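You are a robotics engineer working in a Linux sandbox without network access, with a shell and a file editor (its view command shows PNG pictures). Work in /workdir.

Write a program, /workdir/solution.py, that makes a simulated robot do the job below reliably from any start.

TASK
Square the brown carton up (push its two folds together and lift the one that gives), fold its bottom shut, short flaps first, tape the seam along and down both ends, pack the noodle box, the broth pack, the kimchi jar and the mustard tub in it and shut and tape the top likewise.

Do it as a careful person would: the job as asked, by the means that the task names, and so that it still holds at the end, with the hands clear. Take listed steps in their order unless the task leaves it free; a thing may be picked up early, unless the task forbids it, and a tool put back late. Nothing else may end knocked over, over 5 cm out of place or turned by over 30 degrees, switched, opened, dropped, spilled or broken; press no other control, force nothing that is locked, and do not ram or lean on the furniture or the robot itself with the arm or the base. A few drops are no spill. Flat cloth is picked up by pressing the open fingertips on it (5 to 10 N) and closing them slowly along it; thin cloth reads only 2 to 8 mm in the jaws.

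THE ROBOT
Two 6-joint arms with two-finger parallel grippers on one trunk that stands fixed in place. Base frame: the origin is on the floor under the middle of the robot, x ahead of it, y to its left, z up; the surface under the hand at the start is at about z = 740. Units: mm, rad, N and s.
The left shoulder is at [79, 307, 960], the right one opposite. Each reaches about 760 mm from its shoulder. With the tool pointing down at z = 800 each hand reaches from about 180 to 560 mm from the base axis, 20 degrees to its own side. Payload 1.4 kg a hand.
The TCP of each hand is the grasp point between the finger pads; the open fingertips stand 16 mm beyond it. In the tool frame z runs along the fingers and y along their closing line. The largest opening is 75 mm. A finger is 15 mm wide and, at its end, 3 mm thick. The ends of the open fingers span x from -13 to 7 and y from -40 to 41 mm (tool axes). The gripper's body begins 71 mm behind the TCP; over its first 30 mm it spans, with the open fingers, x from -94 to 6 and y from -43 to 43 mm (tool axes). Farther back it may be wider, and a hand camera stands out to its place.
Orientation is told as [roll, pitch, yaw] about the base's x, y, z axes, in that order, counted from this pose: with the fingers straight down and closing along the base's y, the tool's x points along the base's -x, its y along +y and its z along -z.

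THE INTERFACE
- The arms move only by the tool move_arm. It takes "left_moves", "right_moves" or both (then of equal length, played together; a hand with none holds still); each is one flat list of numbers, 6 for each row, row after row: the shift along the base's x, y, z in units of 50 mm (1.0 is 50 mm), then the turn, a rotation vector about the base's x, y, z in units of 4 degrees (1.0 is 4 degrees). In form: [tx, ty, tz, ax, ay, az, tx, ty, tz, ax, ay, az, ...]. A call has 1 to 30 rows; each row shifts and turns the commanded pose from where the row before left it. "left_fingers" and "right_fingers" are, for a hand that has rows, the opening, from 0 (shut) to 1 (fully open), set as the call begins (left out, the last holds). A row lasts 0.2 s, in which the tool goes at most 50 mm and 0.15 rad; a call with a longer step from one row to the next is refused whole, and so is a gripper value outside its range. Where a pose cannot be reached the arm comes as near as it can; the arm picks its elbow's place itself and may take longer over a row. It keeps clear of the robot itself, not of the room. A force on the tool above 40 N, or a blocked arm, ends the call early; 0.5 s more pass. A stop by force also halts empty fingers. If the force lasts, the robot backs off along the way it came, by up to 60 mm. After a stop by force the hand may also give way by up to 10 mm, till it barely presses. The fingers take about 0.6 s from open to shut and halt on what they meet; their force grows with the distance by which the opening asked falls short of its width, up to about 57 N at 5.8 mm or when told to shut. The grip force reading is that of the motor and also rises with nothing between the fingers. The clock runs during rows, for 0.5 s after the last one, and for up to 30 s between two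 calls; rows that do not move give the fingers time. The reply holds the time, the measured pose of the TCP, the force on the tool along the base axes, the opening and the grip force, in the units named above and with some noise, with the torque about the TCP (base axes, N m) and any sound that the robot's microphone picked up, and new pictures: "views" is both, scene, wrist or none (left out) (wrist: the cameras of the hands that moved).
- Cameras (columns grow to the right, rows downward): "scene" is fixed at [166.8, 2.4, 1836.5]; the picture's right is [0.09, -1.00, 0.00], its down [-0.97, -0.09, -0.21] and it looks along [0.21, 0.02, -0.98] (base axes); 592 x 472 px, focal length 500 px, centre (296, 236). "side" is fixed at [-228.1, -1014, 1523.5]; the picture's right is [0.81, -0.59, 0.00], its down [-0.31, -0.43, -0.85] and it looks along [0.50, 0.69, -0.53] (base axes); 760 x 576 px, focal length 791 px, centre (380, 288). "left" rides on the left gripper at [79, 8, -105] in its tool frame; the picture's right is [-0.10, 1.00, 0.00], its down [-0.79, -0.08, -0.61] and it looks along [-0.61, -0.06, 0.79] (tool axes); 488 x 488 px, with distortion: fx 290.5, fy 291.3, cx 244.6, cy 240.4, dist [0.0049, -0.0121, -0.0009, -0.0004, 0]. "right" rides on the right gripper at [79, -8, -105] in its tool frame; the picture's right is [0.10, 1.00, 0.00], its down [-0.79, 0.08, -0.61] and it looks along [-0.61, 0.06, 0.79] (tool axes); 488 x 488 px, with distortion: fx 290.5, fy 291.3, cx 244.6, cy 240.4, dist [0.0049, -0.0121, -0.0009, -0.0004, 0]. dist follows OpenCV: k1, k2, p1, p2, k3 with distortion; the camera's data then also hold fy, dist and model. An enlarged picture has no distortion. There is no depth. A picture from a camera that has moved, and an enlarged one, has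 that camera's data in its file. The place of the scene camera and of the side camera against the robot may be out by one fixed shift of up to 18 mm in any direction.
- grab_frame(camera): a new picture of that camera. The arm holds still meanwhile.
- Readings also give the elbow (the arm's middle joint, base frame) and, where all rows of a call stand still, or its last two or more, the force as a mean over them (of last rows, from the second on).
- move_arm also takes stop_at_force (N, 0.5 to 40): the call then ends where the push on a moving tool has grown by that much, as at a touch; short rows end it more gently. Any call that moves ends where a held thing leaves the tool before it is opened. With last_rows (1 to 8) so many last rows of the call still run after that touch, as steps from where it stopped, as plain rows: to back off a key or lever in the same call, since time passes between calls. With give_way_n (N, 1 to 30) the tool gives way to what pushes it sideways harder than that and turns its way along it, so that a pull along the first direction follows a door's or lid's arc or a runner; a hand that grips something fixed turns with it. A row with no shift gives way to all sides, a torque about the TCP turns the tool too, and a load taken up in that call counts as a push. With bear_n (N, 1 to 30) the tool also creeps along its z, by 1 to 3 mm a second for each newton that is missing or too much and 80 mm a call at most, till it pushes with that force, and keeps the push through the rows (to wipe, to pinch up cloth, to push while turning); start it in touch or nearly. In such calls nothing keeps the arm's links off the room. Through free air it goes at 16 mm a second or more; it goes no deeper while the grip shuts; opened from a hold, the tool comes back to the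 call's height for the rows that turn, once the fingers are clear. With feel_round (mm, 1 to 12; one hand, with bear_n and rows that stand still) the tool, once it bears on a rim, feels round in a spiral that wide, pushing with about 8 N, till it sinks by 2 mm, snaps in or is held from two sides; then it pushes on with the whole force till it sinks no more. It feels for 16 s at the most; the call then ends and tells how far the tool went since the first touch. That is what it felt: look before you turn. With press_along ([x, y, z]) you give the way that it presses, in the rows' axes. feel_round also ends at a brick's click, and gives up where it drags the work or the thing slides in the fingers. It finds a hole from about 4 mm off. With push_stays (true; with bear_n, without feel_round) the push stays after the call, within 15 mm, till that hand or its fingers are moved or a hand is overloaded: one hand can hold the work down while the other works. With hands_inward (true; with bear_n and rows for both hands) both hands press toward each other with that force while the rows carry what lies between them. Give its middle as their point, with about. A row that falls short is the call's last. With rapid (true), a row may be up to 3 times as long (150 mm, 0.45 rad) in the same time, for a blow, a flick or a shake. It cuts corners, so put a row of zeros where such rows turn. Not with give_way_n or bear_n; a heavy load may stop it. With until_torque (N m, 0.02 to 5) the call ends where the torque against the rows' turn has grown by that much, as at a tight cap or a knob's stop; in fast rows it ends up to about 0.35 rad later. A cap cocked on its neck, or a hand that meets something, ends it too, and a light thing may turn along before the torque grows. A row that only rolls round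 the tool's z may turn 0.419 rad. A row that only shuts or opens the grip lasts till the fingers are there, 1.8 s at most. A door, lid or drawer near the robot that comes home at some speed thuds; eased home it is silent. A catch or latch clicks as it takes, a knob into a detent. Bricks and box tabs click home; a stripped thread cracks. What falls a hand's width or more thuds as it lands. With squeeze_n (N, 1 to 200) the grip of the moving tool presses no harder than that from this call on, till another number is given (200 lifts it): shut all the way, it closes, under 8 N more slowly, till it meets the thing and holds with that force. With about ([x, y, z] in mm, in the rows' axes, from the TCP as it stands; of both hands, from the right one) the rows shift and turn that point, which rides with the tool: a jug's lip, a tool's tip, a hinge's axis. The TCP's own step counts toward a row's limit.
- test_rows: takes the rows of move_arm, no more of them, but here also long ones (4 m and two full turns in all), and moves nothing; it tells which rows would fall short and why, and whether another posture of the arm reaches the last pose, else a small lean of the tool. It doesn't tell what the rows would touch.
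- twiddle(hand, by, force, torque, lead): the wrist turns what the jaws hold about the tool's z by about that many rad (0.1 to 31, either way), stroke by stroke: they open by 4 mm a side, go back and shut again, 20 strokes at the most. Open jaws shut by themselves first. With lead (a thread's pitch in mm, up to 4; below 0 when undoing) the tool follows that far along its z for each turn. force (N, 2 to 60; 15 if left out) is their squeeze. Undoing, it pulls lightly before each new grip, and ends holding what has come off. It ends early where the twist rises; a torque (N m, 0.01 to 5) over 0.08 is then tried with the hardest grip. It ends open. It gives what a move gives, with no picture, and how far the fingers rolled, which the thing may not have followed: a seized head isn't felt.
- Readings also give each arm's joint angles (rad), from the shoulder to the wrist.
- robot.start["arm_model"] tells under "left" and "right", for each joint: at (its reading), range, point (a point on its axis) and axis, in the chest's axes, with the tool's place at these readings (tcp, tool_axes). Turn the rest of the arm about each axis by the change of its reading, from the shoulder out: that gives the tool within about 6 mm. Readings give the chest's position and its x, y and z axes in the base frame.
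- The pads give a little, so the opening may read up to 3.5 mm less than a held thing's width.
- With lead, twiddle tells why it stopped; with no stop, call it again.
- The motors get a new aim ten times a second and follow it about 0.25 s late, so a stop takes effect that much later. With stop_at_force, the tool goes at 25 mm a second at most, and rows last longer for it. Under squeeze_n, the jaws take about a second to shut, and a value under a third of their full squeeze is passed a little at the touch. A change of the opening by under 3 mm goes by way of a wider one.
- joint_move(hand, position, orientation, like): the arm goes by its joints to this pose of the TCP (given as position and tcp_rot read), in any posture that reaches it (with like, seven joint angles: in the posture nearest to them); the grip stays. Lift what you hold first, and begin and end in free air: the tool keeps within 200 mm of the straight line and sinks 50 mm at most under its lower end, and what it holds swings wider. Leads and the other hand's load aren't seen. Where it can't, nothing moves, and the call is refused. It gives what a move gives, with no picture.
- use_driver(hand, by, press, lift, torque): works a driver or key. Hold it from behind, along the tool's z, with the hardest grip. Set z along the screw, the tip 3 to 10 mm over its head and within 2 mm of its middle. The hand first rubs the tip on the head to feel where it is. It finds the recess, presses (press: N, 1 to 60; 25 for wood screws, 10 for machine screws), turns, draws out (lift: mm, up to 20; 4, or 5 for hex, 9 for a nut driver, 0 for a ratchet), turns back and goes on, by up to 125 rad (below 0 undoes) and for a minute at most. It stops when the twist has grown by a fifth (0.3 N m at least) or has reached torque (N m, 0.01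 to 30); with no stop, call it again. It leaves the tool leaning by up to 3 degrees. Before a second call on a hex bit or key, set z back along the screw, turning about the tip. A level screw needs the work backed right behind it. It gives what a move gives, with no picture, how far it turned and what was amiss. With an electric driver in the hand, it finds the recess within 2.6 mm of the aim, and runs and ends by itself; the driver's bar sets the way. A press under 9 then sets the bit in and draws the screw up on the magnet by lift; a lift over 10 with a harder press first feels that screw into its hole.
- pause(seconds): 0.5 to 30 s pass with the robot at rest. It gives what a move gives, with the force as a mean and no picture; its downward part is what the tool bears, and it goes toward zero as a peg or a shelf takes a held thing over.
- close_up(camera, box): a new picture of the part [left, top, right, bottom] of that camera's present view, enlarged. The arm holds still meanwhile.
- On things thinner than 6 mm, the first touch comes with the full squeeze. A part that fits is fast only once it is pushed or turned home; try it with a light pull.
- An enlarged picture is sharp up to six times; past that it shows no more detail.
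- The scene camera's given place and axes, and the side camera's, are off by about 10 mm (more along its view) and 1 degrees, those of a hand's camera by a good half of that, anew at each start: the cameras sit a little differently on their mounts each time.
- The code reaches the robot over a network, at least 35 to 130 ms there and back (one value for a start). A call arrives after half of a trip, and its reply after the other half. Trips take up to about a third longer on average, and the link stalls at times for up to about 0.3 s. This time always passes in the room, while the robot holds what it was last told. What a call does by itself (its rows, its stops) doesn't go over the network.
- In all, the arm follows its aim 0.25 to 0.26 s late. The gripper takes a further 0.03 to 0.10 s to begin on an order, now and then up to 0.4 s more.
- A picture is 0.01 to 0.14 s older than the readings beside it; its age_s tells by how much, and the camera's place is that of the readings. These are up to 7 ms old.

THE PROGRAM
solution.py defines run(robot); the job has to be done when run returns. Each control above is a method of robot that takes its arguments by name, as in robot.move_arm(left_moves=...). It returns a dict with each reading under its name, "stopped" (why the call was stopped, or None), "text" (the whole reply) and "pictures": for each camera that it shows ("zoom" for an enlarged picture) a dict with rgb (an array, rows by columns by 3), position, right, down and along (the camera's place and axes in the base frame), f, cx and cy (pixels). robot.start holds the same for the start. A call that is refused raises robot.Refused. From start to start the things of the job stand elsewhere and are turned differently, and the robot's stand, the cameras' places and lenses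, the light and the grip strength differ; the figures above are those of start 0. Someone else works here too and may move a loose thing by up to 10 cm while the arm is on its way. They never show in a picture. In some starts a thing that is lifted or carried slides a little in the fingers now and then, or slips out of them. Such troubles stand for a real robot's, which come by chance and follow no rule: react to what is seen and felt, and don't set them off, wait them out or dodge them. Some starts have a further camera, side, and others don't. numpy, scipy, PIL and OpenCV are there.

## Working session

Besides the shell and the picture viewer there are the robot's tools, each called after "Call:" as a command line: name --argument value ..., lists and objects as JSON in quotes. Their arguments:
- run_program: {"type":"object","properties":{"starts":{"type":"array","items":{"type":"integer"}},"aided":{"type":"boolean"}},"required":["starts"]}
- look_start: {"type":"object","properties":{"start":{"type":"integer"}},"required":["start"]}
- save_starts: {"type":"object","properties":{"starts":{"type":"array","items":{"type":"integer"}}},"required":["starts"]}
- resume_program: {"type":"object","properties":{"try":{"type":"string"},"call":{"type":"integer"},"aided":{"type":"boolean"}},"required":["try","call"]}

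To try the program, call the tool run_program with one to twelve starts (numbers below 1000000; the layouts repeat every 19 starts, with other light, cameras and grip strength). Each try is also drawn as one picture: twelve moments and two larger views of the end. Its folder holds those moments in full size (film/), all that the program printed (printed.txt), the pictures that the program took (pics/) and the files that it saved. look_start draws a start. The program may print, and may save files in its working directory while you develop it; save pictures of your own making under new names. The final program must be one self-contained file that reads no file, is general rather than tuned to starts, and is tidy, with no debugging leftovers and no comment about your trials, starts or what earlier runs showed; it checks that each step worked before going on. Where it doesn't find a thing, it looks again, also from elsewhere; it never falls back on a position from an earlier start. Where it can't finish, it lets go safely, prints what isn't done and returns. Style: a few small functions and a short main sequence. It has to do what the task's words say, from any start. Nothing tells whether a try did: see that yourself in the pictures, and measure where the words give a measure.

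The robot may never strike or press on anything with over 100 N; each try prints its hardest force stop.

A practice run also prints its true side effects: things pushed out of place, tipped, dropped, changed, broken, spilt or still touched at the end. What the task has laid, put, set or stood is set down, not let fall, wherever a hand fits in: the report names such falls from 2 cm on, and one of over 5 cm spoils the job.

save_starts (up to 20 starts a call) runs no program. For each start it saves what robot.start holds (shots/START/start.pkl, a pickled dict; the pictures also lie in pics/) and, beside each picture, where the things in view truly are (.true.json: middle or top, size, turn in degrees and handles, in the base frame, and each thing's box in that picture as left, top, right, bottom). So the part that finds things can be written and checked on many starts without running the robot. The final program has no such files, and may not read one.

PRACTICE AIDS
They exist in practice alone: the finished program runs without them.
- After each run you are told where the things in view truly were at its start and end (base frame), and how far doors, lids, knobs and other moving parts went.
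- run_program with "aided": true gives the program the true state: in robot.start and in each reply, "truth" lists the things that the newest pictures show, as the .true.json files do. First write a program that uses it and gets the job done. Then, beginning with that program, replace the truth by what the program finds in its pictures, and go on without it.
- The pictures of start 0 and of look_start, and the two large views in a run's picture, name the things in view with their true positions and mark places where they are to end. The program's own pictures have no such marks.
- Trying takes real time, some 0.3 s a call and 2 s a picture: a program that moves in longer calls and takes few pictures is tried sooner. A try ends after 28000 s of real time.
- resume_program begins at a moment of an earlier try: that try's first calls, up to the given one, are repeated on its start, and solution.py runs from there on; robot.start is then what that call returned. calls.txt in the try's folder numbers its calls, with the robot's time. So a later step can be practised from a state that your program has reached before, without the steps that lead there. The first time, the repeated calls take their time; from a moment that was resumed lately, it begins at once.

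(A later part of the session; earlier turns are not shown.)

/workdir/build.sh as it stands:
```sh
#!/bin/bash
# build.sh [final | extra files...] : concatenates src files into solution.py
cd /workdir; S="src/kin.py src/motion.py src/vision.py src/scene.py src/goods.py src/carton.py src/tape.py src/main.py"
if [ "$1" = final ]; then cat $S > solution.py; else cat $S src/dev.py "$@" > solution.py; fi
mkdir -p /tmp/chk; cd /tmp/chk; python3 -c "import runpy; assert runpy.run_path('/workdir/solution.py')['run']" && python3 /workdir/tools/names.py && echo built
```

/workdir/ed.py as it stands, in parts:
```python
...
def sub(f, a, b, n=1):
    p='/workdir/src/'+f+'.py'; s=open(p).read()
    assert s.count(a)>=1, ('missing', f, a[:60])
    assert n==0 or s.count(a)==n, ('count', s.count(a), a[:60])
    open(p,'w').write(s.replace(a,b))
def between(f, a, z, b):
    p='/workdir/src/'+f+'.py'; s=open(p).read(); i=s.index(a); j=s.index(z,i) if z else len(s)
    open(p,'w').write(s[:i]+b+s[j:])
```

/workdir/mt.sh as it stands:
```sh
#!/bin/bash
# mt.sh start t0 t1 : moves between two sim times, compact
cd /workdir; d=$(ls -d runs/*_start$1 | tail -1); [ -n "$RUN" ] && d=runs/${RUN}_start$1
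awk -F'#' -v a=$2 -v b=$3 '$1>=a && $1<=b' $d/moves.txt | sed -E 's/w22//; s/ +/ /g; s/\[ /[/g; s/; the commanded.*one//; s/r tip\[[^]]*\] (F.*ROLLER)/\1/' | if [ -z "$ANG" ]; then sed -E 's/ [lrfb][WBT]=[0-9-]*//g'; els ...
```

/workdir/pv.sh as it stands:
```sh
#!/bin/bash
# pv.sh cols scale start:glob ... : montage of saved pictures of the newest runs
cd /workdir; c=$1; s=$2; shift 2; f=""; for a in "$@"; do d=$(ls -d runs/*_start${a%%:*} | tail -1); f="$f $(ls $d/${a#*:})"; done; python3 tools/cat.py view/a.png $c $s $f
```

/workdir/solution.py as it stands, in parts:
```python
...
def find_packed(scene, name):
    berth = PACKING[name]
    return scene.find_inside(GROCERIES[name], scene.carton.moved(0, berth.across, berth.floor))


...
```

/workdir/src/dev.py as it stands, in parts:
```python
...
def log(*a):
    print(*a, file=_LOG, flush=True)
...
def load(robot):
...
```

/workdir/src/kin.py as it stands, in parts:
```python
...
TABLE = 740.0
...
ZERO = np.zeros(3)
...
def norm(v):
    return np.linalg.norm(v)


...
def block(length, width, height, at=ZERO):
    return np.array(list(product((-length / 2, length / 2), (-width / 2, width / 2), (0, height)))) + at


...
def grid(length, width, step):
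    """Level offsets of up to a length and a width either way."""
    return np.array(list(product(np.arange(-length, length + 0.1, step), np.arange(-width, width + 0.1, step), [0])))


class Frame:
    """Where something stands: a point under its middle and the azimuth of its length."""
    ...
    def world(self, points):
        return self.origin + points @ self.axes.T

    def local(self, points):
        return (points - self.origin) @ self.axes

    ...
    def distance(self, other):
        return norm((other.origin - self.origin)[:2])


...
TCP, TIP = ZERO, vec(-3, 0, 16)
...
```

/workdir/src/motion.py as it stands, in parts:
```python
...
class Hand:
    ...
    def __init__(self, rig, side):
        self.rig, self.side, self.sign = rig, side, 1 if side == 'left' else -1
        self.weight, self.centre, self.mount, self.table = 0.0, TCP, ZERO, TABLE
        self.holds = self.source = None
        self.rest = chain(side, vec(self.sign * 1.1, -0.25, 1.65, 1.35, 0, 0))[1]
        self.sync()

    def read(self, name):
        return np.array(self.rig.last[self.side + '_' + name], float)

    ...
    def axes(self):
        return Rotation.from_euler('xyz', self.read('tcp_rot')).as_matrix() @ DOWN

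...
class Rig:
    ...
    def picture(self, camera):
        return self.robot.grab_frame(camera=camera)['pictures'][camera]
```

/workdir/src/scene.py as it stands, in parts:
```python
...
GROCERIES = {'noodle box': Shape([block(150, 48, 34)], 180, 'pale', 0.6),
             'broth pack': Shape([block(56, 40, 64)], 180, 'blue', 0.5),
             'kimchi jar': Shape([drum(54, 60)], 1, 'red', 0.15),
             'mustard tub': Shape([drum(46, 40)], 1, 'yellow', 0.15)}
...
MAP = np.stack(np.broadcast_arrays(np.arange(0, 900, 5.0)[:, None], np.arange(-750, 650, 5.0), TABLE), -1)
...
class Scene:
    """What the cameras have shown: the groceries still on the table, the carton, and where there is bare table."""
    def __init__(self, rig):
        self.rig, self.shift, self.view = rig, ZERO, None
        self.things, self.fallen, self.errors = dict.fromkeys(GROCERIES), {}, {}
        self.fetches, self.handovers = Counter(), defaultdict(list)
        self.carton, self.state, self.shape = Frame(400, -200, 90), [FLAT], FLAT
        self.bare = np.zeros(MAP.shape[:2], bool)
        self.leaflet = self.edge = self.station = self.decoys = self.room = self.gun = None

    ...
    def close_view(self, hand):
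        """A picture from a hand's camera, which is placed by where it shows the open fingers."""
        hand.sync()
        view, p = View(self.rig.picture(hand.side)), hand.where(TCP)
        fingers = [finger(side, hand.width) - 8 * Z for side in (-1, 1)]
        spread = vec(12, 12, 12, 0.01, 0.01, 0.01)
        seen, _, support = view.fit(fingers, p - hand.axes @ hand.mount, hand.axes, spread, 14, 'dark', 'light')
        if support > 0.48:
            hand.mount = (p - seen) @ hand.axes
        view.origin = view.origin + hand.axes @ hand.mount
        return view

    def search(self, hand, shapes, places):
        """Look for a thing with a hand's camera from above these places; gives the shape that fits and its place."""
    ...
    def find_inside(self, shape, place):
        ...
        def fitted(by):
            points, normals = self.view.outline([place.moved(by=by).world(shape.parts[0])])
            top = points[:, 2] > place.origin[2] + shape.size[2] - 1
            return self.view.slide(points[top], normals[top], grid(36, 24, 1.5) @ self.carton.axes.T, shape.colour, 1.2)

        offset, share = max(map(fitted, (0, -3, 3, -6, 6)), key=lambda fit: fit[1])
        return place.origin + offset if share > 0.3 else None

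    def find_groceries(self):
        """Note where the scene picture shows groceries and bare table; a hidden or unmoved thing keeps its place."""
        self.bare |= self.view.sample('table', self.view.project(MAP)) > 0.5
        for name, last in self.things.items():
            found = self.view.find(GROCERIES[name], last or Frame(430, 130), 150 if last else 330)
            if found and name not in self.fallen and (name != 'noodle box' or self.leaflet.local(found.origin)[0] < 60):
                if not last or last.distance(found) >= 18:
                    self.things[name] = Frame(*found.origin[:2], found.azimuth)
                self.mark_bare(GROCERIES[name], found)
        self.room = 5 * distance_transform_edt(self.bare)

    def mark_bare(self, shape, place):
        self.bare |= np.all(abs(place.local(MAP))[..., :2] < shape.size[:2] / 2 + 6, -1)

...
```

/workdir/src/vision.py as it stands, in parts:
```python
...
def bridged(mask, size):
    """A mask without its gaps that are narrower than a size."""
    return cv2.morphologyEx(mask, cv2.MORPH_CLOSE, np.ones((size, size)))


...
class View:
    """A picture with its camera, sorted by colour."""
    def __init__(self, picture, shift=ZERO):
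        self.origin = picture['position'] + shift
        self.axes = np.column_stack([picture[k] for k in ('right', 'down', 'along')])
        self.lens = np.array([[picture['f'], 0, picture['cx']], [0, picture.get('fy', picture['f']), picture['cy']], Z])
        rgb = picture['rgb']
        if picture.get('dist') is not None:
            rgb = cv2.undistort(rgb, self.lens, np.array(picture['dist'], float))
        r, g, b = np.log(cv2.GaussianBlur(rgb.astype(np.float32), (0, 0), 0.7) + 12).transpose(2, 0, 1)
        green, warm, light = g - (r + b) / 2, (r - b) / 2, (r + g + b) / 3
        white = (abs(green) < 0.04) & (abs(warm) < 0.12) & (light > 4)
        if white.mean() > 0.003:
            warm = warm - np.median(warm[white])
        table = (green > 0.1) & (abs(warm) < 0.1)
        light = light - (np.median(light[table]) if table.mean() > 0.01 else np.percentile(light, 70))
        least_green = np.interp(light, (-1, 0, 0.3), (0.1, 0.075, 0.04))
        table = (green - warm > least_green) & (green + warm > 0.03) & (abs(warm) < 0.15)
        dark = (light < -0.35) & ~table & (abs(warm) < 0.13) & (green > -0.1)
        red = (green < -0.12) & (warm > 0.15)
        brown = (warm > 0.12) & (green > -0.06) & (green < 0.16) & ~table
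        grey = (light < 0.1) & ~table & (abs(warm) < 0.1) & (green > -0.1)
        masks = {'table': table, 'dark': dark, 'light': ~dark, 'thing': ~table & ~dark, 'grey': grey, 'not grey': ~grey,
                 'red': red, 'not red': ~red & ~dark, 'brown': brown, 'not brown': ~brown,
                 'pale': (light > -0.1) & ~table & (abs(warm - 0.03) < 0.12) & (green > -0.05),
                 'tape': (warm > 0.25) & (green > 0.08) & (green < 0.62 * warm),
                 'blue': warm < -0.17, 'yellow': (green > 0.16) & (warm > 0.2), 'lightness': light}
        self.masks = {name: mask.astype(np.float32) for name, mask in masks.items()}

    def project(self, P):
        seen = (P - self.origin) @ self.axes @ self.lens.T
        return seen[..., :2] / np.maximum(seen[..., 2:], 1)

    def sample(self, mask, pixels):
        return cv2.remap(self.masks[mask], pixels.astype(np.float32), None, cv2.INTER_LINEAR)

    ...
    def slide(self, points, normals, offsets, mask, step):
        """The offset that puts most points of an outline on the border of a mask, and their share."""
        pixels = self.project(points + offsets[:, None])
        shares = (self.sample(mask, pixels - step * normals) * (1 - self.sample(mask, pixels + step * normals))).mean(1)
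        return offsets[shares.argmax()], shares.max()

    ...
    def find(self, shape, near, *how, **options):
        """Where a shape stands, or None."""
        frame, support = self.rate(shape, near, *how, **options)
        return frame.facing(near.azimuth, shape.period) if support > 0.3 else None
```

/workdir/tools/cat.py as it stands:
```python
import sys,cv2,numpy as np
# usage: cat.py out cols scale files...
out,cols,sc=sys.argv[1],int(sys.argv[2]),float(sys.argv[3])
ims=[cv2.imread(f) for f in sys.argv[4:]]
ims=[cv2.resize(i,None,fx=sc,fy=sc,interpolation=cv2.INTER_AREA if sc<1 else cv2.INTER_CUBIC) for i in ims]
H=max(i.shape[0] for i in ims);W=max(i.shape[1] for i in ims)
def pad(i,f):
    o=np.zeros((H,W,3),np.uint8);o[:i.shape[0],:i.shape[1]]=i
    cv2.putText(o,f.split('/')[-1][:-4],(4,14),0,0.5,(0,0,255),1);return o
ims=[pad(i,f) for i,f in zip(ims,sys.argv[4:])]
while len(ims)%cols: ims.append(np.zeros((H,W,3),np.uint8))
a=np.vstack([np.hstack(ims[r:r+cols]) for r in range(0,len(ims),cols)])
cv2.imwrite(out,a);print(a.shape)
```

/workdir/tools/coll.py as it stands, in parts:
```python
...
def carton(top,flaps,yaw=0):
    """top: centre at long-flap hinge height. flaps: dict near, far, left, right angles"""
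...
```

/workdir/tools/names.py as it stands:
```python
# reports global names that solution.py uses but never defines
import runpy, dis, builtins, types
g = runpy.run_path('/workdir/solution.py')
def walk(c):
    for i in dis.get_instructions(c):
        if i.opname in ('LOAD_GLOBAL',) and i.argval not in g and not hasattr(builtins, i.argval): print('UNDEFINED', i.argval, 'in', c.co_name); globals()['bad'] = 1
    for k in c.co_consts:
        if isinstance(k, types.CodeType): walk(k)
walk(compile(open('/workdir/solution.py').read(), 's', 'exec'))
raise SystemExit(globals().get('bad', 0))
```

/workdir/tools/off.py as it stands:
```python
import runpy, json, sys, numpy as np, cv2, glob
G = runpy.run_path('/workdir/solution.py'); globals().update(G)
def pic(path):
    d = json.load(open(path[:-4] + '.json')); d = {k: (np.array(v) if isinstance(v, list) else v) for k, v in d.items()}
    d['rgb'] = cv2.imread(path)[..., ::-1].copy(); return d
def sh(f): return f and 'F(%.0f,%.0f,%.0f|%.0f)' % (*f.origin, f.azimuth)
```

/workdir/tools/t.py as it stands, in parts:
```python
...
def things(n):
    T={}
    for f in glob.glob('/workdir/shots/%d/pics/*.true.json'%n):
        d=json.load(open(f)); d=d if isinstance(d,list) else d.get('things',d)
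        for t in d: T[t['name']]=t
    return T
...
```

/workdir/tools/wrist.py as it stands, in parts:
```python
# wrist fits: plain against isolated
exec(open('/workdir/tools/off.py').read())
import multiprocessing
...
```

```bash
cd /workdir; ls -l --time-style=full-iso runs/085_start95/{solution.py,log.txt} runs/085_start101/log.txt; for s in 95 101; do echo == $s; grep -n "SAVED step 7" -A70 runs/085_start$s/log.txt | grep -v "find_carton\|plan_move" | cut -c1-200 | head -58; done
```

```text
-rw-r--r-- 1 agent agent  14774 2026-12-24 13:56:01.044805796 +0000 runs/085_start101/log.txt
-rw-r--r-- 1 agent agent  14452 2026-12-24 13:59:23.755810339 +0000 runs/085_start95/log.txt
-rw-r--r-- 1 agent agent 101137 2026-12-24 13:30:07.178168258 +0000 runs/085_start95/solution.py
== 95
94:636#273 ======== SAVED step 7
98-659#275   wrist kimchi j F(345,82,742|-0) 0.69  true ([343.0, 87.0, 770.0], -99.0, 0)
99-660#277   wrist kimchi j F(344,84,742|-1) 0.69  true ([343.0, 87.0, 770.0], -99.0, 0)
100-665#280 pick_up l kimchi jar (1.00,[ 0  0 39],R) 875 None -> None w52.7 mount[  7  -3 -16]
101-675#284 let_go l 40 -> None [487  25 780]
105-701#290   wrist mustard  F(428,77,736|0) 0.98  true ([424.0, 83.0, 760.0], 170.0, 0)
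106-703#292   wrist mustard  F(425,77,739|-0) 0.99  true ([424.0, 83.0, 760.0], 170.0, 0)
107-708#295 pick_up l mustard tub (0.00,[ 0  0 21],R) 875 None -> None w44.5 mount[  6  -3 -14]
108-717#299 let_go l 40 -> None [441 121 760]
112-733#305   wrist noodle b F(513,162,744|90) 1.20  true ([511.0, 161.0, 757.0], -92.0, 0)
113-734#307   wrist noodle b F(514,164,743|90) 1.17  true ([511.0, 161.0, 757.0], -92.0, 0)
114-740#310 pick_up l noodle box (0.00,[ 0  0 15],R) 875 None -> None w47.7 mount[  7  -3 -16]
115-752#314 let_go l 40 -> None [356  37 760]
117-764#320   wrist noodle b F(358,44,746|2) 1.01  true ([356.0, 40.0, 757.0], 177.0, 0)
118-766#322   wrist noodle b F(355,46,746|2) 1.06  true ([356.0, 40.0, 757.0], 177.0, 0)
119-771#325 pick_up r noodle box (0.00,[ 0  0 15],R) 965.50 -> None w47.7 mount[-4 -2  1]
120-789#331 let_go r 54.47 792.73 -> None [ 424 -149  771]
122-797#334 find_packed noodle box -> [ 414 -153  748] 
123-797#334 stow noodle box -> None [-10  -3   0]
124-797#334 find_packed noodle box -> [ 414 -153  748] 
125-797#334 pack noodle box -> None 
126-798#335 ======== SAVED step 8
127-804#337   wrist broth pa F(273,131,739|88) 0.99  true ([273.0, 124.0, 772.0], 84.0, 0)
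128-806#339   wrist broth pa F(274,130,738|88) 0.97  true ([273.0, 124.0, 772.0], 84.0, 0)
129-812#342 pick_up r broth pack (0.00,[ 0  0 45],R) 965.50 -> None w55.7 mount[-6 -2  7]
130-826#347 let_go r 43.93 812.00 -> None [ 362 -154  792]
132-832#350 find_packed broth pack -> [ 338 -154  744] 
133-832#350 stow broth pack -> None [-17   1   0]
134-832#350 find_packed broth pack -> [ 338 -154  744] 
135-842#354 take_again broth pack [ 338 -154  744] -> None 
136-851#359 let_go r 46.08 812.00 -> None [ 370 -160  791]
138-857#362 find_packed broth pack -> [ 359 -152  744] 
139-857#362 stow broth pack -> None [-14   8   0]
140-857#362 find_packed broth pack -> [ 359 -152  744] 
141-857#362 pack broth pack -> None 
142-858#363 ======== SAVED step 9
145-864#365   wrist kimchi j F(488,24,740|-0) 1.07  true ([485.0, 28.0, 770.0], -99.0, 0)
146-866#367   wrist kimchi j F(488,25,740|-3) 1.08  true ([485.0, 28.0, 770.0], -99.0, 0)
147-871#370 pick_up l kimchi jar (1.00,[ 0  0 39],R) 875 None -> None w52.7 mount[  5  -3 -11]
148-880#374 let_go l 40 -> None [416  36 777]
150-896#381   wrist kimchi j F(414,52,749|-0) 1.25  true ([412.0, 41.0, 770.0], -84.0, 0)
151-897#383   wrist kimchi j F(413,53,748|-4) 1.19  true ([412.0, 41.0, 770.0], -84.0, 0)
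152-902#386 pick_up r kimchi jar (0.00,[ 0  0 41],R) 965.50 -> None w52.7 mount[-2 -1  2]
153-914#390 let_go r 47.12 855.45 -> None [ 425 -156  853]
155-920#393 find_packed kimchi jar -> [ 425 -144  782] 
156-920#393 stow kimchi jar -> None [0 5 0]
157-920#393 find_packed kimchi jar -> [ 425 -144  782] 
158-932#396 take_again kimchi jar [ 425 -144  782] FAILED Failed the fingers missed the kimchi jar
159-932#396 pack kimchi jar FAILED Failed the fingers missed the kimchi jar
160-942#402 back_off  -> None 
162-942#403 find_packed kimchi jar -> [ 398 -154  782] 
163-954#406 take_again kimchi jar [ 398 -154  782] FAILED Failed the fingers missed the kimchi jar
164-954#406 pack kimchi jar FAILED Failed the fingers missed the kimchi jar
== 101
76:511#243 ======== SAVED step 7
79-519#245   wrist noodle b F(409,260,736|173) 1.22  true ([411.0, 259.0, 757.0], -8.0, 0)
80-520#247   wrist noodle b F(411,259,738|173) 1.29  true ([411.0, 259.0, 757.0], -8.0, 0)
81-526#250 pick_up l noodle box (0.00,[ 0  0 15],R) 875 None -> None w47.8 mount[-1  2 -3]
82-535#254 let_go l 40 -> None [402  95 754]
84-552#261   wrist noodle b F(399,88,742|152) 1.33  true ([403.0, 89.0, 757.0], -24.0, 0)
85-553#263   wrist noodle b F(400,87,742|152) 1.26  true ([403.0, 89.0, 757.0], -24.0, 0)
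86-559#266 pick_up r noodle box (0.00,[ 0  0 15],R) 965.50 -> None w47.8 mount[-8 -2  4]
87-576#272 let_go r 53.82 788.88 -> None [ 438 -130  769]
89-583#275 find_packed noodle box -> [ 438 -124  748] 
90-583#275 stow noodle box -> None [-1  3  0]
91-583#275 find_packed noodle box -> [ 438 -124  748] 
92-583#275 pack noodle box -> None 
93-584#276 ======== SAVED step 8
96-589#278   wrist broth pa F(289,181,740|84) 1.01  true ([292.0, 177.0, 772.0], -97.0, 0)
97-591#280   wrist broth pa F(289,178,743|84) 1.05  true ([292.0, 177.0, 772.0], -97.0, 0)
98-597#283 pick_up l broth pack (0.00,[ 0  0 45],R) 875 None -> None w39.8 mount[  2   5 -10]
99-605#287 let_go l 40 -> None [295 156 789]
101-622#294   wrist broth pa F(287,151,737|-104) 0.97  true ([294.0, 155.0, 772.0], -97.0, 0)
102-623#296   wrist broth pa F(299,143,768|79) 0.79  true ([294.0, 155.0, 772.0], -97.0, 0)
103-624#298   wrist broth pa F(312,138,787|-101) 0.78  true ([294.0, 155.0, 772.0], -97.0, 0)
104-625#300   wrist broth pa F(314,136,788|78) 0.94  true ([294.0, 155.0, 772.0], -97.0, 0)
105-632#303 pick_up r broth pack (0.00,[ 0  0 45],R) 965.50 FAILED Failed the fingers missed the broth pack
106-632#303 pack broth pack FAILED Failed the fingers missed the broth pack
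107-647#310 back_off  -> None 
109-647#311 find_packed broth pack -> None 
110-651#313   wrist broth pa F(284,176,741|101) 1.01  true ([293.0, 168.0, 772.0], -81.0, 0)
111-651#313   wrist broth pa F(292,170,725|99) 0.88 LYING[64 56 40] true ([293.0, 168.0, 772.0], -81.0, 0)
114-661#316   wrist broth pa F(290,173,738|-79) 1.08  true ([293.0, 168.0, 772.0], -81.0, 0)
115-663#318   wrist broth pa F(292,171,737|101) 1.05  true ([293.0, 168.0, 772.0], -81.0, 0)
116-668#321 pick_up l broth pack (0.00,[ 0  0 45],R) 875 None -> None w39.8 mount[-1  1 -4]
117-677#325 let_go l 40 -> None [295 121 782]
119-691#331   wrist broth pa F(262,123,796|96) 1.18  true ([296.0, 116.0, 772.0], -80.0, 0)
120-692#333   wrist broth pa F(265,126,794|96) 1.18  true ([296.0, 116.0, 772.0], -80.0, 0)
121-699#336 pick_up r broth pack (0.00,[ 0  0 45],R) 965.50 FAILED Failed the fingers missed the broth pack
122-699#336 pack broth pack FAILED Failed the fingers missed the broth pack
123-710#342 back_off  -> None 
125-710#343 find_packed broth pack -> None 
126-715#345   wrist broth pa F(293,134,735|98) 1.04  true ([300.0, 122.0, 772.0], -82.0, 0)
127-715#345   wrist broth pa F(299,128,733|97) 0.66 LYING[64 56 40] true ([300.0, 122.0, 772.0], -82.0, 0)
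130-726#348   wrist broth pa F(297,129,740|99) 1.00  true ([300.0, 122.0, 772.0], -82.0, 0)
131-728#350   wrist broth pa F(300,127,739|100) 1.05  true ([300.0, 122.0, 772.0], -82.0, 0)
132-734#353 pick_up l broth pack (0.00,[ 0  0 45],R) 875 None -> None w40.0 mount[-1  2 -6]
133-742#357 let_go l 40 -> None [321  97 783]
135-756#363   wrist broth pa F(285,103,795|93) 1.25  true ([320.0, 93.0, 772.0], -83.0, 0)
136-758#365   wrist broth pa F(290,105,794|-88) 1.20  true ([320.0, 93.0, 772.0], -83.0, 0)
137-764#368 pick_up r broth pack (0.00,[ 0  0 45],R) 965.50 FAILED Failed the fingers missed the broth pack
138-764#368 pack broth pack FAILED Failed the fingers missed the broth pack
139-776#374 back_off  -> None 
141-776#375 find_packed broth pack -> None 
142-781#377   wrist broth pa F(322,95,735|110) 1.07  true ([329.0, 83.0, 772.0], -73.0, 0)
143-781#377   wrist broth pa F(331,90,729|108) 0.59 LYING[64 56 40] true ([329.0, 83.0, 772.0], -73.0, 0)
144-792#380   wrist broth pa F(293,86,794|103) 1.14  true ([329.0, 83.0, 772.0], -73.0, 0)
145-793#382   wrist broth pa F(297,90,794|103) 1.25  true ([329.0, 83.0, 772.0], -73.0, 0)
146-800#385 pick_up r broth pack (0.00,[ 0  0 45],R) 965.50 FAILED Failed the fingers missed the broth pack
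```

```bash
cd /workdir && RUN=085 W=220 ./mt.sh 95 755 935 | cut -c1-200 | head -70; grep -h "let_go r" runs/081_start*/log.txt | awk '{print $4,$5,$NF}' | tr -d ']' | awk '{printf "%.0f:%.0f ", $2, $3-($2-24)}'; echo; for d in runs/081_start*; do grep -h "pick_up r" $d/log.txt | sed 's/.*mount//' | tr '\n' ' '; echo; done; ./pv.sh 4 0.6 95:'s[5-9]*_box.jpg'; ls runs/085_start95/*.jpg | xargs -n1 basename | tr '\n' ' '
```

```text
758#317 look l tip[178 534 1007] F[-0 -1 0] w58 BOX[475 -161 797 90]
764#319 pick_up r tip[357 36 826] F[1 1 1] w75 BOX[475 -161 797 90]
766#321 pick_up r tip[357 44 793] F[1 0 0] w75 
767#323 pick_up r tip[356 45 792] F[-1 -1 1] w75 
768#324 pick_up r tip[355 45 761] F[-1 -1 -1] w75 
771#325 grip r tip[354 46 761] F[2 0 3] w48 
778#326 fetch r tip[405 -155 916] F[2 1 -1] w48 BOX[398 -164 797 90]
781#327 stow r tip[412 -154 798] F[2 1 -2] w48 BOX[398 -163 797 89]
783#328 grip r tip[412 -154 785] F[0 1 -1] w48 
786#329 grip r tip[421 -150 773] F[1 1 0] w48 BOX[398 -163 798 90]
788#330 grip r tip[424 -148 771] F[-2 -0 -1] w48 BOX[399 -163 798 89]
789#331 grip r tip[424 -149 771] F[-3 -0 2] w58 BOX[401 -163 801 89]
792#332 stow r tip[412 -155 960] F[-1 0 -1] w58 BOX[399 -162 797 89]
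797#333 look r tip[169 -540 1002] F[-1 0 -0] w58 BOX[476 -161 797 89]
804#336 pick_up r tip[271 120 854] F[-0 1 0] w75 BOX[476 -161 797 89]
806#338 pick_up r tip[275 130 818] F[0 0 0] w75 
807#340 pick_up r tip[274 129 814] F[0 -1 -1] w75 
809#341 pick_up r tip[275 130 784] F[1 2 -1] w75 
812#342 grip r tip[276 130 782] F[1 2 0] w56 
817#343 fetch r tip[387 -154 943] F[-1 -0 0] w56 BOX[399 -162 797 89]
820#344 stow r tip[366 -154 807] F[0 -0 -0] w56 
822#345 grip r tip[365 -154 793] F[-1 -0 -0] w56 
825#346 grip r tip[363 -155 792] F[0 1 4] w56 
826#347 grip r tip[362 -154 792] F[2 1 5] w66 
828#348 stow r tip[363 -155 964] F[0 0 -1] w66 
832#349 look r tip[180 -532 1005] F[1 -1 1] w66 BOX[476 -161 797 89]
836#351 take_again r tip[354 -155 820] F[0 1 1] w71 BOX[399 -162 797 89]
838#352 take_again r tip[352 -156 792] F[-0 2 6] w71 
841#353 grip r tip[350 -156 791] F[-0 -0 6] w56 
842#354 shift r tip[354 -156 806] F[-1 1 -1] w56 
843#355 stow r tip[371 -159 809] F[-2 0 -2] w56 
845#356 grip r tip[371 -160 796] F[-0 0 -0] w56 
848#357 grip r tip[370 -160 792] F[1 0 5] w56 
850#358 grip r tip[371 -160 792] F[-1 0 3] w56 
851#359 grip r tip[370 -160 791] F[-2 0 2] w66 
854#360 stow r tip[372 -160 964] F[-0 1 1] w66 
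857#361 look r tip[180 -535 1006] F[-0 0 -1] w66 BOX[476 -161 797 89]
864#364 pick_up l tip[476 28 849] F[1 -1 0] w75 BOX[476 -161 797 89]
866#366 pick_up l tip[484 26 810] F[-1 1 1] w75 
867#368 pick_up l tip[482 27 807] F[3 -2 1] w75 
869#369 pick_up l tip[489 25 777] F[-4 2 1] w75 
871#370 grip l tip[490 24 777] F[-2 1 -1] w53 
874#371 move_aside l tip[416 37 790] F[0 -1 -1] w53 
876#372 grip l tip[416 37 776] F[1 -0 5] w53 
878#373 grip l tip[416 37 776] F[1 1 5] w53 
880#374 grip l tip[416 36 777] F[-0 0 0] w63 
882#375 shift l tip[409 39 818] F[1 -1 -0] w63 
883#376 move_aside l tip[408 38 876] F[1 0 -1] w63 
887#377 look l tip[178 532 1008] F[1 1 0] w63 BOX[476 -161 797 89]
896#380 _traced_play r tip[420 37 852] F[-0 0 1] w75 BOX[476 -161 797 89]
896#380 pick_up r tip[420 37 852] F[-0 0 1] w75 
897#382 pick_up r tip[412 51 820] F[0 1 1] w75 
898#384 pick_up r tip[413 54 820] F[0 -0 -0] w75 
900#385 pick_up r tip[413 54 789] F[-0 -0 0] w75 
902#386 grip r tip[413 54 788] F[2 -0 2] w53 
908#387 fetch r tip[414 -152 940] F[-2 -1 -2] w53 BOX[399 -162 797 89]
910#388 stow r tip[425 -156 854] F[-2 -2 2] w53 BOX[399 -162 797 89]
912#389 grip r tip[425 -156 854] F[-0 -0 3] w53 
914#390 grip r tip[425 -156 853] F[-1 -1 1] w63 BOX[400 -162 797 88]
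915#391 stow r tip[427 -154 963] F[-0 1 1] w63 BOX[402 -162 797 88]
920#392 look r tip[179 -532 1003] F[0 -1 1] w63 BOX[478 -161 797 88]
926#394 take_again r tip[426 -149 863] F[-0 0 3] w69 BOX[402 -162 797 88]
928#395 take_again r tip[425 -150 833] F[-1 -0 3] w69 BOX[402 -162 797 88]
932#396 grip r tip[426 -152 834] F[-0 0 4] w0 BOX[402 -162 797 88]
934#398 relax r tip[425 -154 835] F[1 2 3] w0 
935#399 grip r tip[427 -154 835] F[0 0 0] w30 
790:1 790:3 815:3 853:-5 852:-2 795:0 815:1 853:-12 857:-8 789:3 812:4 849:-1 856:-4 795:4 816:1 852:-3 854:-5 795:-1 812:5 853:-5 853:1 859:-1 791:3 812:4 855:-4 859:-5 795:-1 812:7 812:7 853:-8 855:-8 794:-1 819:-2 856:-7 863:-8 790:-3 812:7 847:0 852:3 796:-2 818:-1 853:-6 858:-6 791:4 816:0 855:-6 861:-9 793:6 813:0 813:1 856:-10 855:-5 
[2 2 0] [1 1 2] [-1  2  2] [-0  1  4] 
[  2   0 -11] [  1   2 -10] [  2   2 -12] [  1   2 -10] [  2   2 -12] 
[0 3 1] [1 1 4] [0 3 1] [2 1 1] 
[ 3  2 -2] [ 2  2 -1] [1 2 1] [1 2 3] 
[10  4 -5] [ 8  4 -4] 893#430 pick_up r kimchi jar (0.00,[ 0  0 41],R) 965.50 FAILED Failed the kimchi jar is not where it was [ 9  4 -4] [ 9  5 -4] [ 9  5 -5] 
[-6  4 -5] [-5  4 -2] [-4  2 -6] [-4  2 -6] 
[ 3 -1 -1] [ 2 -1  2] [ 2 -1  2] [ 3 -3  4] 
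[ 10  -3 -11] 744#337 pick_up r broth pack (0.00,[ 0  0 45],R) 965.50 FAILED Failed the fingers missed the broth pack [  8  -1 -13] [  8  -1 -12] [  8  -2 -12] [  9  -2 -13] 
[ 3  0 -1] 618#288 pick_up r broth pack (0.00,[ 0  0 45],R) 965.50 FAILED Failed the broth pack is not where it was [3 2 0] [-0  2 -1] [ 0  2 -1] 
[-2 -2  0] [-2 -2  0] [-1 -1 -0] [-3 -2  3] [-3 -1  3] 
[-7  9  3] [-5  8  2] [-6 11  2] [-6  8  2] 
[ 1  2 -7] [ 0  2 -7] [-1  5 -8] [-2  5 -5] 
(1275, 2132, 3)
s01_tips.jpg s02_red.jpg s03_noo.jpg s04_noo.jpg s05_box.jpg s06_mus.jpg s07_mus.jpg s08_box.jpg s09_kim.jpg s10_kim.jpg s11_box.jpg s12_bro.jpg s13_bro.jpg s14_box.jpg s15_box.jpg s16_box.jpg s17_box.jpg s18_box.jpg s19_box.jpg s20_box.jpg s21_red.jpg s22_red.jpg s23_red.jpg s24_red.jpg s25_red.jpg s26_red.jpg s27_red.jpg s28_box.jpg s29_box.jpg s30_box.jpg s31_box.jpg s32_kim.jpg s33_kim.jpg s34_box.jpg s35_mus.jpg s36_mus.jpg s37_box.jpg s38_noo.jpg s39_noo.jpg s40_box.jpg s41_noo.jpg s42_noo.jpg s43_box.jpg s44_bro.jpg s45_bro.jpg s46_box.jpg s47_box.jpg s48_kim.jpg s49_kim.jpg s50_box.jpg s51_kim.jpg s52_kim.jpg s53_box.jpg s54_box.jpg s55_box.jpg s56_box.jpg s57_box.jpg s58_box.jpg s59_box.jpg s60_box.jpg s61_box.jpg s62_fail.jpg 
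```

```bash
cd /workdir && python3 - <<'E'
import cv2,numpy as np
ims=[]
for n in ('43','46','47','53','54'):
    im=cv2.imread('runs/085_start95/s%s_box.jpg'%n); ims.append(cv2.resize(im[190:400,460:720],None,fx=2.4,fy=2.4,interpolation=cv2.INTER_CUBIC))
ims.append(ims[0]*0)
cv2.imwrite('view/a.png',np.vstack([np.hstack(ims[:3]),np.hstack(ims[3:])]))
E
grep -h "place_camera\|tips" runs/085_start95/log.txt; grep -h "find_packed" runs/081_start*/log.txt | grep TRUE | awk '!s[$0]++' | cut -d' ' -f3- | head -40; grep "find_carton" runs/085_start95/log.txt | sed -n 18,28p | cut -c1-150
```

```text
tips [-6  4 -0]0.60 [-5 -1  0]0.52
 12#6 place_camera  -> None [-3  6  2]
797#334 find_carton  -> F(396,-157,740|90) h190 misfit 1.2 rW=88
832#350 find_carton  -> F(396,-156,740|90) h190 misfit 1.2 rW=88 rB=90
857#362 find_carton  -> F(396,-157,740|90) h190 misfit 1.3 rW=88 rB=90
887#378 find_carton  -> F(396,-157,740|90) h190 misfit 1.2 rW=88 rB=90
920#393 find_carton  -> F(401,-156,740|89) h190 misfit 0.9 rW=88 rB=90
942#403 find_carton  -> F(401,-156,740|89) h190 misfit 0.9 rW=88
965#413 find_carton  -> F(396,-156,740|89) h190 misfit 0.9 rW=88 rB=90
987#423 find_carton  -> F(391,-155,740|89) h190 misfit 0.9 rW=88 rB=90
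1010#433 find_carton  -> F(382,-155,740|88) h190 misfit 0.9 rW=88 rB=90
1035#445 find_carton  -> F(373,-154,740|86) h190 misfit 0.9 rW=88 rB=90
1060#457 find_carton  -> F(363,-154,740|83) h190 misfit 0.8 rW=88 rB=90
```

View /workdir/view/a.png

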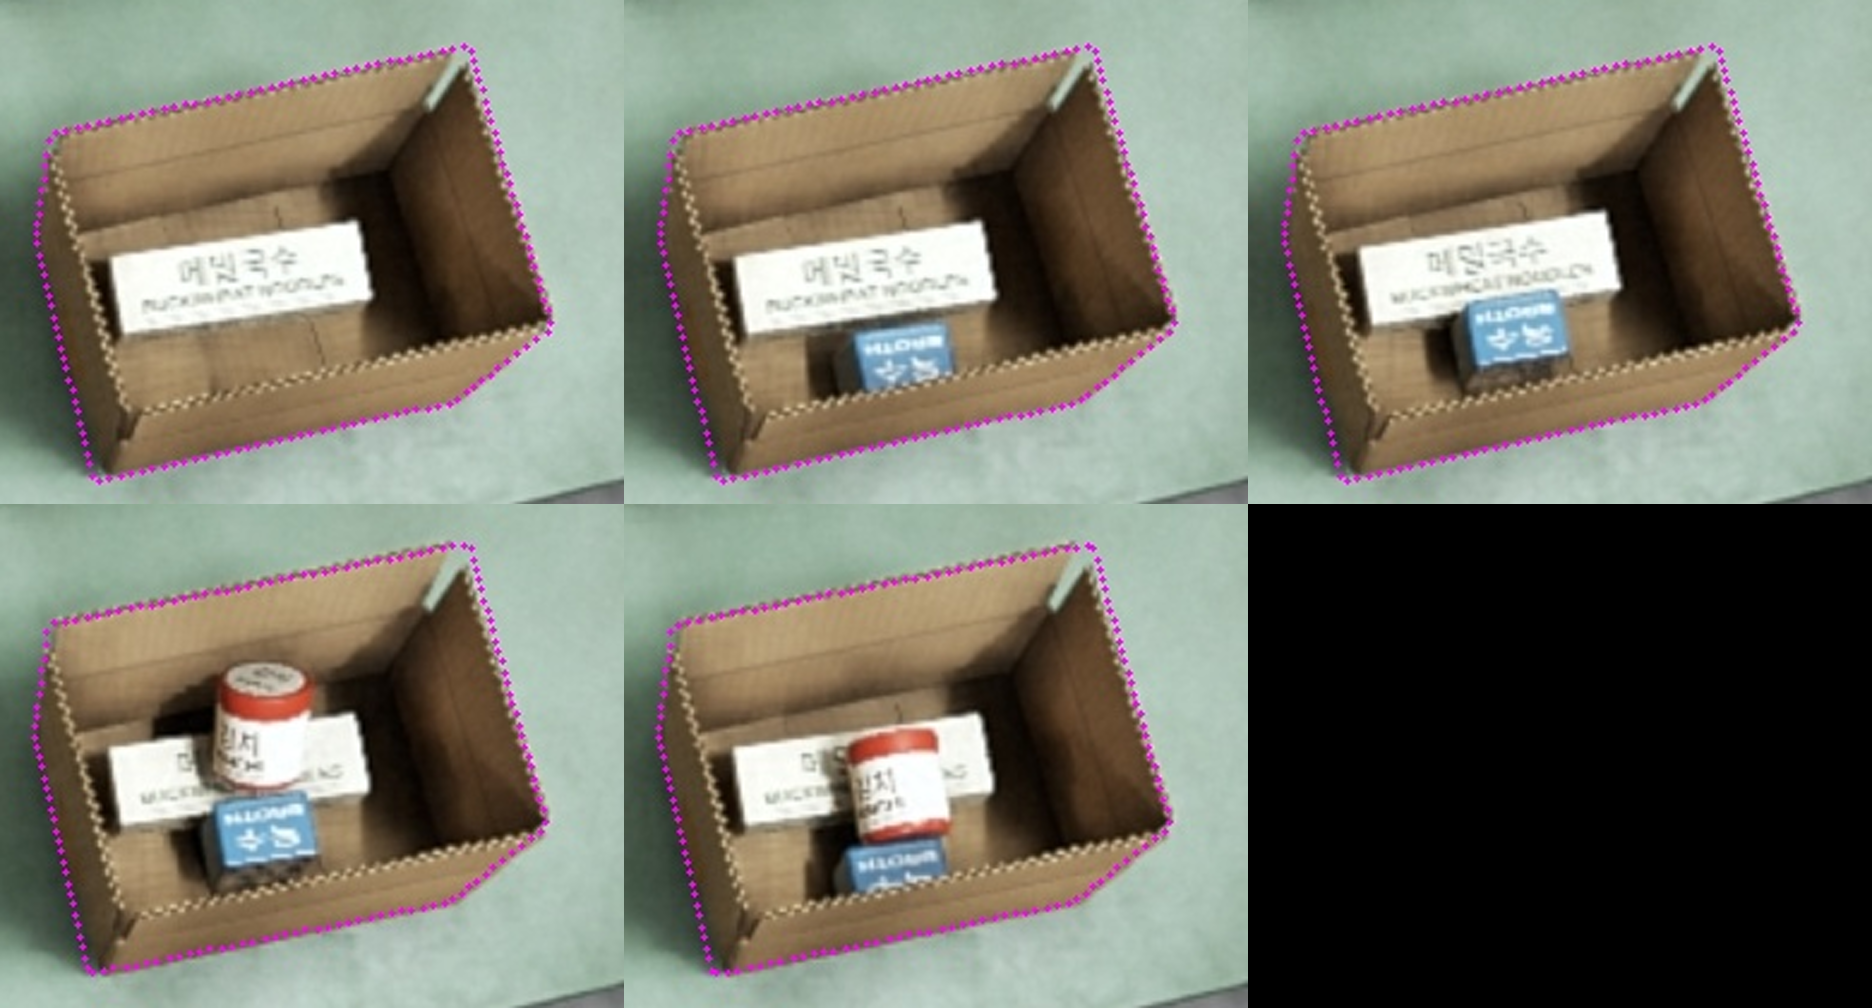

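```bash
cd /workdir && ./build.sh final && ls shots | wc -l && cat > /tmp/a.py <<'E'
exec(open('/workdir/tools/off.py').read())
import re,os
rows=[]
for d in ['085_start95']+[os.path.basename(x) for x in sorted(glob.glob('/workdir/runs/081_start*'))]:
    L=open('/workdir/runs/%s/log.txt'%d).read().split('\n')
    shift=np.array([float(x) for x in re.search(r'place_camera.*\[(.*)\]','\n'.join(L)).group(1).split()])
    calls=[l.split() for l in open('/workdir/runs/%s/calls.txt'%d)]
    grabs=[int(c[0]) for c in calls if c and c[-1]=='grab_frame']
    files=sorted(f for f in glob.glob('/workdir/runs/%s/pics/*.png'%d) if '/000_' not in f)
    box=None; done=set()
    for l in L:
        m=re.search(r'find_carton.*-> F\((-?\d+),(-?\d+),740\|(-?\d+)\)',l)
        if m: box=Frame(*map(float,m.groups()))
        m=re.search(r'#(\d+) find_packed broth pack -> \[(.*?)\]',l)
        if m and m.group(1) not in done:
            done.add(m.group(1)); n=int(m.group(1))
            k=max(i for i,g in enumerate(grabs) if g<=n)
            rows.append((d,files[k],shift,box,np.array(m.group(2).split(),float)))
ims=[]
for d,f,shift,box,seen in rows:
    p=pic(f); v=View(p,shift); u=v.project(seen+64*Z).astype(int)
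    c=lambda a:cv2.resize(a[u[1]-28:u[1]+28,u[0]-28:u[0]+28],None,fx=4,fy=4,interpolation=cv2.INTER_NEAREST)
    a=c(p['rgb'][...,::-1].copy()); b=c(np.dstack([(v.masks['blue']*255).astype(np.uint8)]*3))
    q=(v.project(Frame(*seen[:2],box.azimuth,seen[2]+64).world(block(56,40,0)))-u+28.5)*4
    for im in (a,b): cv2.polylines(im,[cv2.convexHull(q.astype(np.int32))],True,(255,0,255))
    cv2.putText(a,d[9:],(2,14),0,.5,(0,0,255)); ims.append(np.hstack([a,b]))
while len(ims)%4: ims.append(ims[0]*0)
cv2.imwrite('/workdir/view/a.png',np.vstack([np.hstack(ims[i:i+4]) for i in range(0,len(ims),4)]))
import pickle; pickle.dump([(d,f,s,(*b.origin[:2],b.azimuth),seen) for d,f,s,b,seen in rows],open('/tmp/broth.pkl','wb'))
E
python3 /tmp/a.py
```

```text
built
19
```

View /workdir/view/a.png

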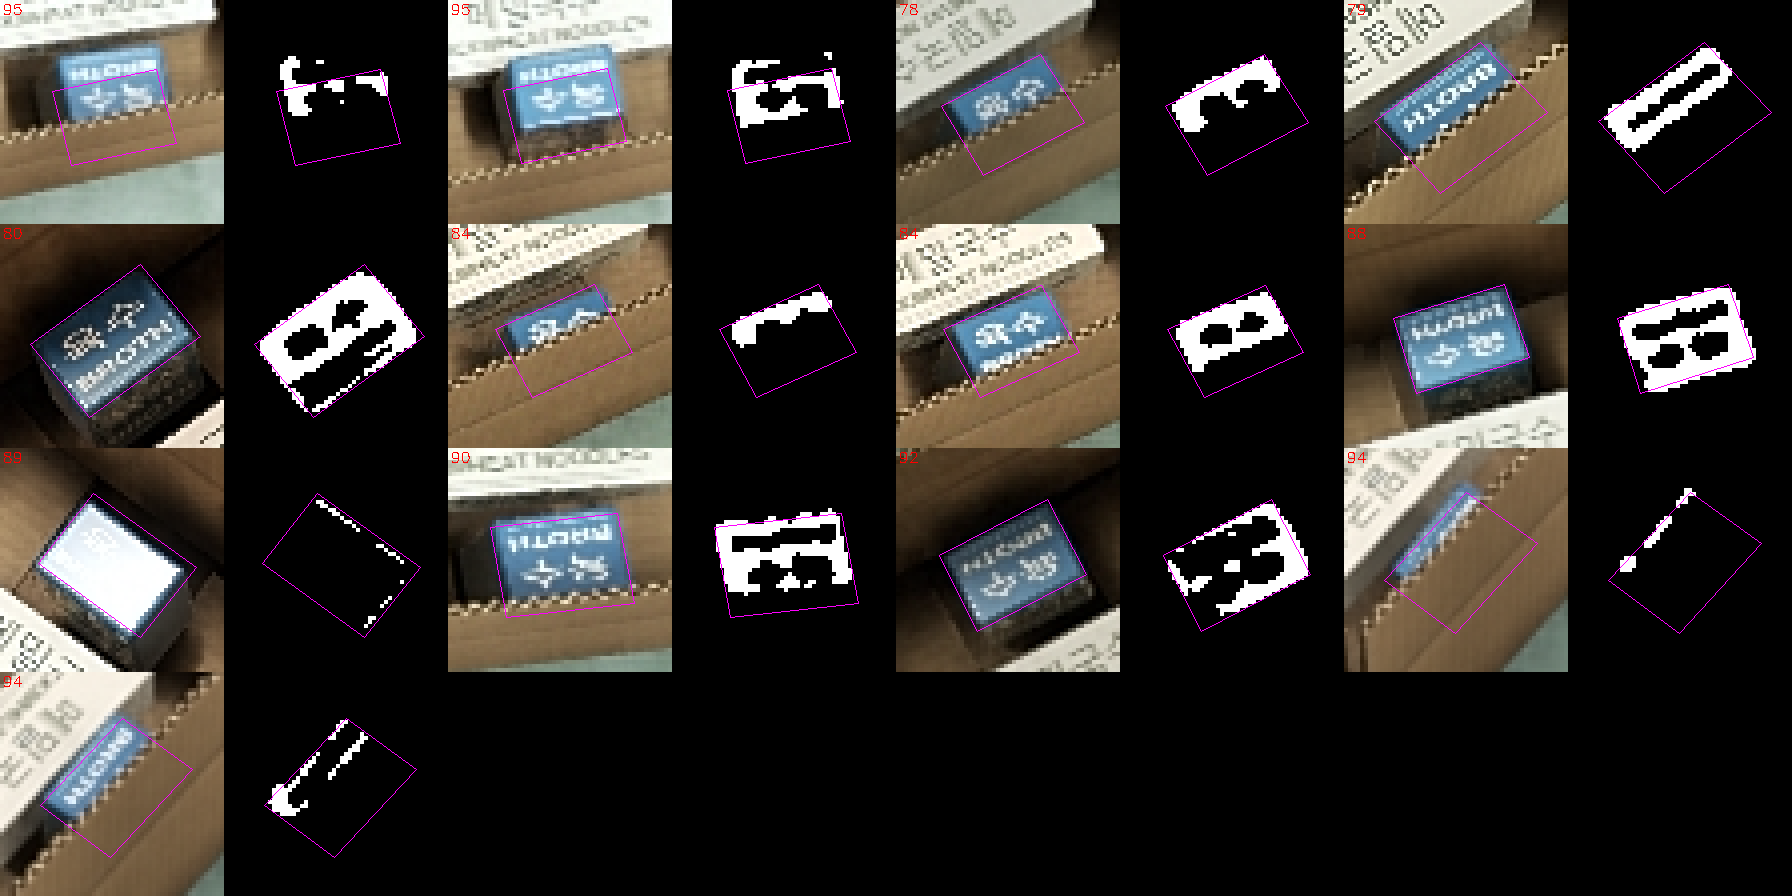

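```bash
cd /workdir && cat > /tmp/e.py <<'E'
exec(open('/workdir/ed.py').read())
sub('vision', """        table = (green - warm > least_green) & (green + warm > 0.03) & (abs(warm) < 0.15)
""", """        table = (green - warm > least_green) & (green + warm > 0.03) & (abs(warm) < 0.15) & (r < 5.5)
""")
sub('vision', """                 'blue': warm < -0.17, 'yellow': (green > 0.16) & (warm > 0.2), 'lightness': light}""",
"""                 'blue': warm < -0.17, 'bluish': bridged(np.uint8(warm < -0.08), 5),
                 'yellow': (green > 0.16) & (warm > 0.2), 'lightness': light}""")
sub('scene', """            return self.view.slide(points[top], normals[top], grid(36, 24, 1.5) @ self.carton.axes.T, shape.colour, 1.2)

""", """            return self.view.slide(points[top], normals[top], grid(36, 24, 1.5) @ self.carton.axes.T, colour, 1.2)

        colour = 'bluish' if shape.colour == 'blue' else shape.colour
""")
# camera mount: median of the plausible fits
sub('scene', """        if support > 0.48:
            hand.mount = (p - seen) @ hand.axes
""", """        if support > 0.48 and norm(p - seen) < 28:
            hand.mounts.append((p - seen) @ hand.axes)
            hand.mount = np.median(hand.mounts, 0)
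""")
sub('motion', """        self.weight, self.centre, self.mount, self.table = 0.0, TCP, ZERO, TABLE
""", """        self.weight, self.centre, self.table = 0.0, TCP, TABLE
        self.mount, self.mounts = ZERO, []
""")
# a scene sighting that has not changed does not override a closer look
between('scene', "    def find_groceries(self):", "    def mark_bare", '''    def find_groceries(self):
        """Note where the scene picture shows groceries and bare table; a hidden or unmoved thing keeps its place."""
        self.bare |= self.view.sample('table', self.view.project(MAP)) > 0.5
        for name, last in self.things.items():
            found = self.view.find(GROCERIES[name], last or Frame(430, 130), 150 if last else 330)
            if found and name not in self.fallen and (name != 'noodle box' or self.leaflet.local(found.origin)[0] < 60):
                if not last or min(last.distance(found), self.sightings.get(name, last).distance(found)) >= 18:
                    self.things[name] = Frame(*found.origin[:2], found.azimuth)
                self.sightings[name] = found
                self.mark_bare(GROCERIES[name], found)
        self.room = 5 * distance_transform_edt(self.bare)

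''')
sub('scene', """        self.things, self.fallen, self.errors = dict.fromkeys(GROCERIES), {}, {}
        self.fetches, self.handovers = Counter(), defaultdict(list)
""", """        self.things, self.sightings, self.fallen, self.errors = dict.fromkeys(GROCERIES), {}, {}, {}
        self.fetches, self.regrips, self.handovers = Counter(), Counter(), defaultdict(list)
""")
E
python3 /tmp/e.py; cat ed.py; ./build.sh final && cat > /tmp/a.py <<'E'
exec(open('/workdir/tools/off.py').read())
import pickle
ims=[]
for d,f,shift,box,old in pickle.load(open('/tmp/broth.pkl','rb')):
    p=pic(f); v=View(p,shift); box=Frame(*box)
    s=Scene(None); s.view=v; s.carton=box
    seen=find_packed(s,'broth pack'); print(d,old,seen)
    u=v.project(old+64*Z).astype(int)
    c=lambda a:cv2.resize(a[u[1]-28:u[1]+28,u[0]-28:u[0]+28],None,fx=4,fy=4,interpolation=cv2.INTER_NEAREST)
    a=c(p['rgb'][...,::-1].copy()); b=c(np.dstack([(v.masks['bluish']*255).astype(np.uint8)]*3))
    if seen is not None:
        q=(v.project(Frame(*seen[:2],box.azimuth,seen[2]+64).world(block(56,40,0)))-u+28.5)*4
        for im in (a,b): cv2.polylines(im,[cv2.convexHull(q.astype(np.int32))],True,(255,0,255))
    cv2.putText(a,d[9:],(2,14),0,.5,(0,0,255)); ims.append(np.hstack([a,b]))
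while len(ims)%4: ims.append(ims[0]*0)
cv2.imwrite('/workdir/view/a.png',np.vstack([np.hstack(ims[i:i+4]) for i in range(0,len(ims),4)]))
E
python3 /tmp/a.py
```

```text
import sys
def sub(f, a, b, n=1):
    p='/workdir/src/'+f+'.py'; s=open(p).read()
    assert s.count(a)>=1, ('missing', f, a[:60])
    assert n==0 or s.count(a)==n, ('count', s.count(a), a[:60])
    open(p,'w').write(s.replace(a,b))
def between(f, a, z, b):
    p='/workdir/src/'+f+'.py'; s=open(p).read(); i=s.index(a); j=s.index(z,i) if z else len(s)
    open(p,'w').write(s[:i]+b+s[j:])
built
085_start95 [ 338. -154.  744.] [ 354.5 -157.5  744. ]
085_start95 [ 359. -152.  744.] [ 372.5 -155.5  744. ]
081_start78 [ 355. -159.  744.] [ 357.21593787 -159.75366528  744.        ]
081_start79 [ 358. -156.  744.] [ 359.50586374 -156.67191765  744.        ]
081_start80 [ 309. -172.  744.] [ 308.16819375 -173.03002109  744.        ]
081_start84 [349. -67. 744.] [348.92892711 -69.35585329 744.        ]
081_start84 [362. -69. 744.] [362.42687099 -69.1202458  744.        ]
081_start88 [ 371. -150.  744.] [ 368.52528068 -149.44832911  744.        ]
081_start89 [ 372. -136.  744.] [ 372.78005192 -137.80524852  744.        ]
081_start90 [ 351. -165.  744.] [ 353.9803705  -164.25068193  744.        ]
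081_start92 [ 355. -180.  744.] [ 353.05893001 -178.74955388  744.        ]
081_start94 [ 349. -156.  744.] [ 352.45487726 -161.82944622  744.        ]
081_start94 [ 359. -170.  744.] [ 361.61057818 -170.67100382  744.        ]
```

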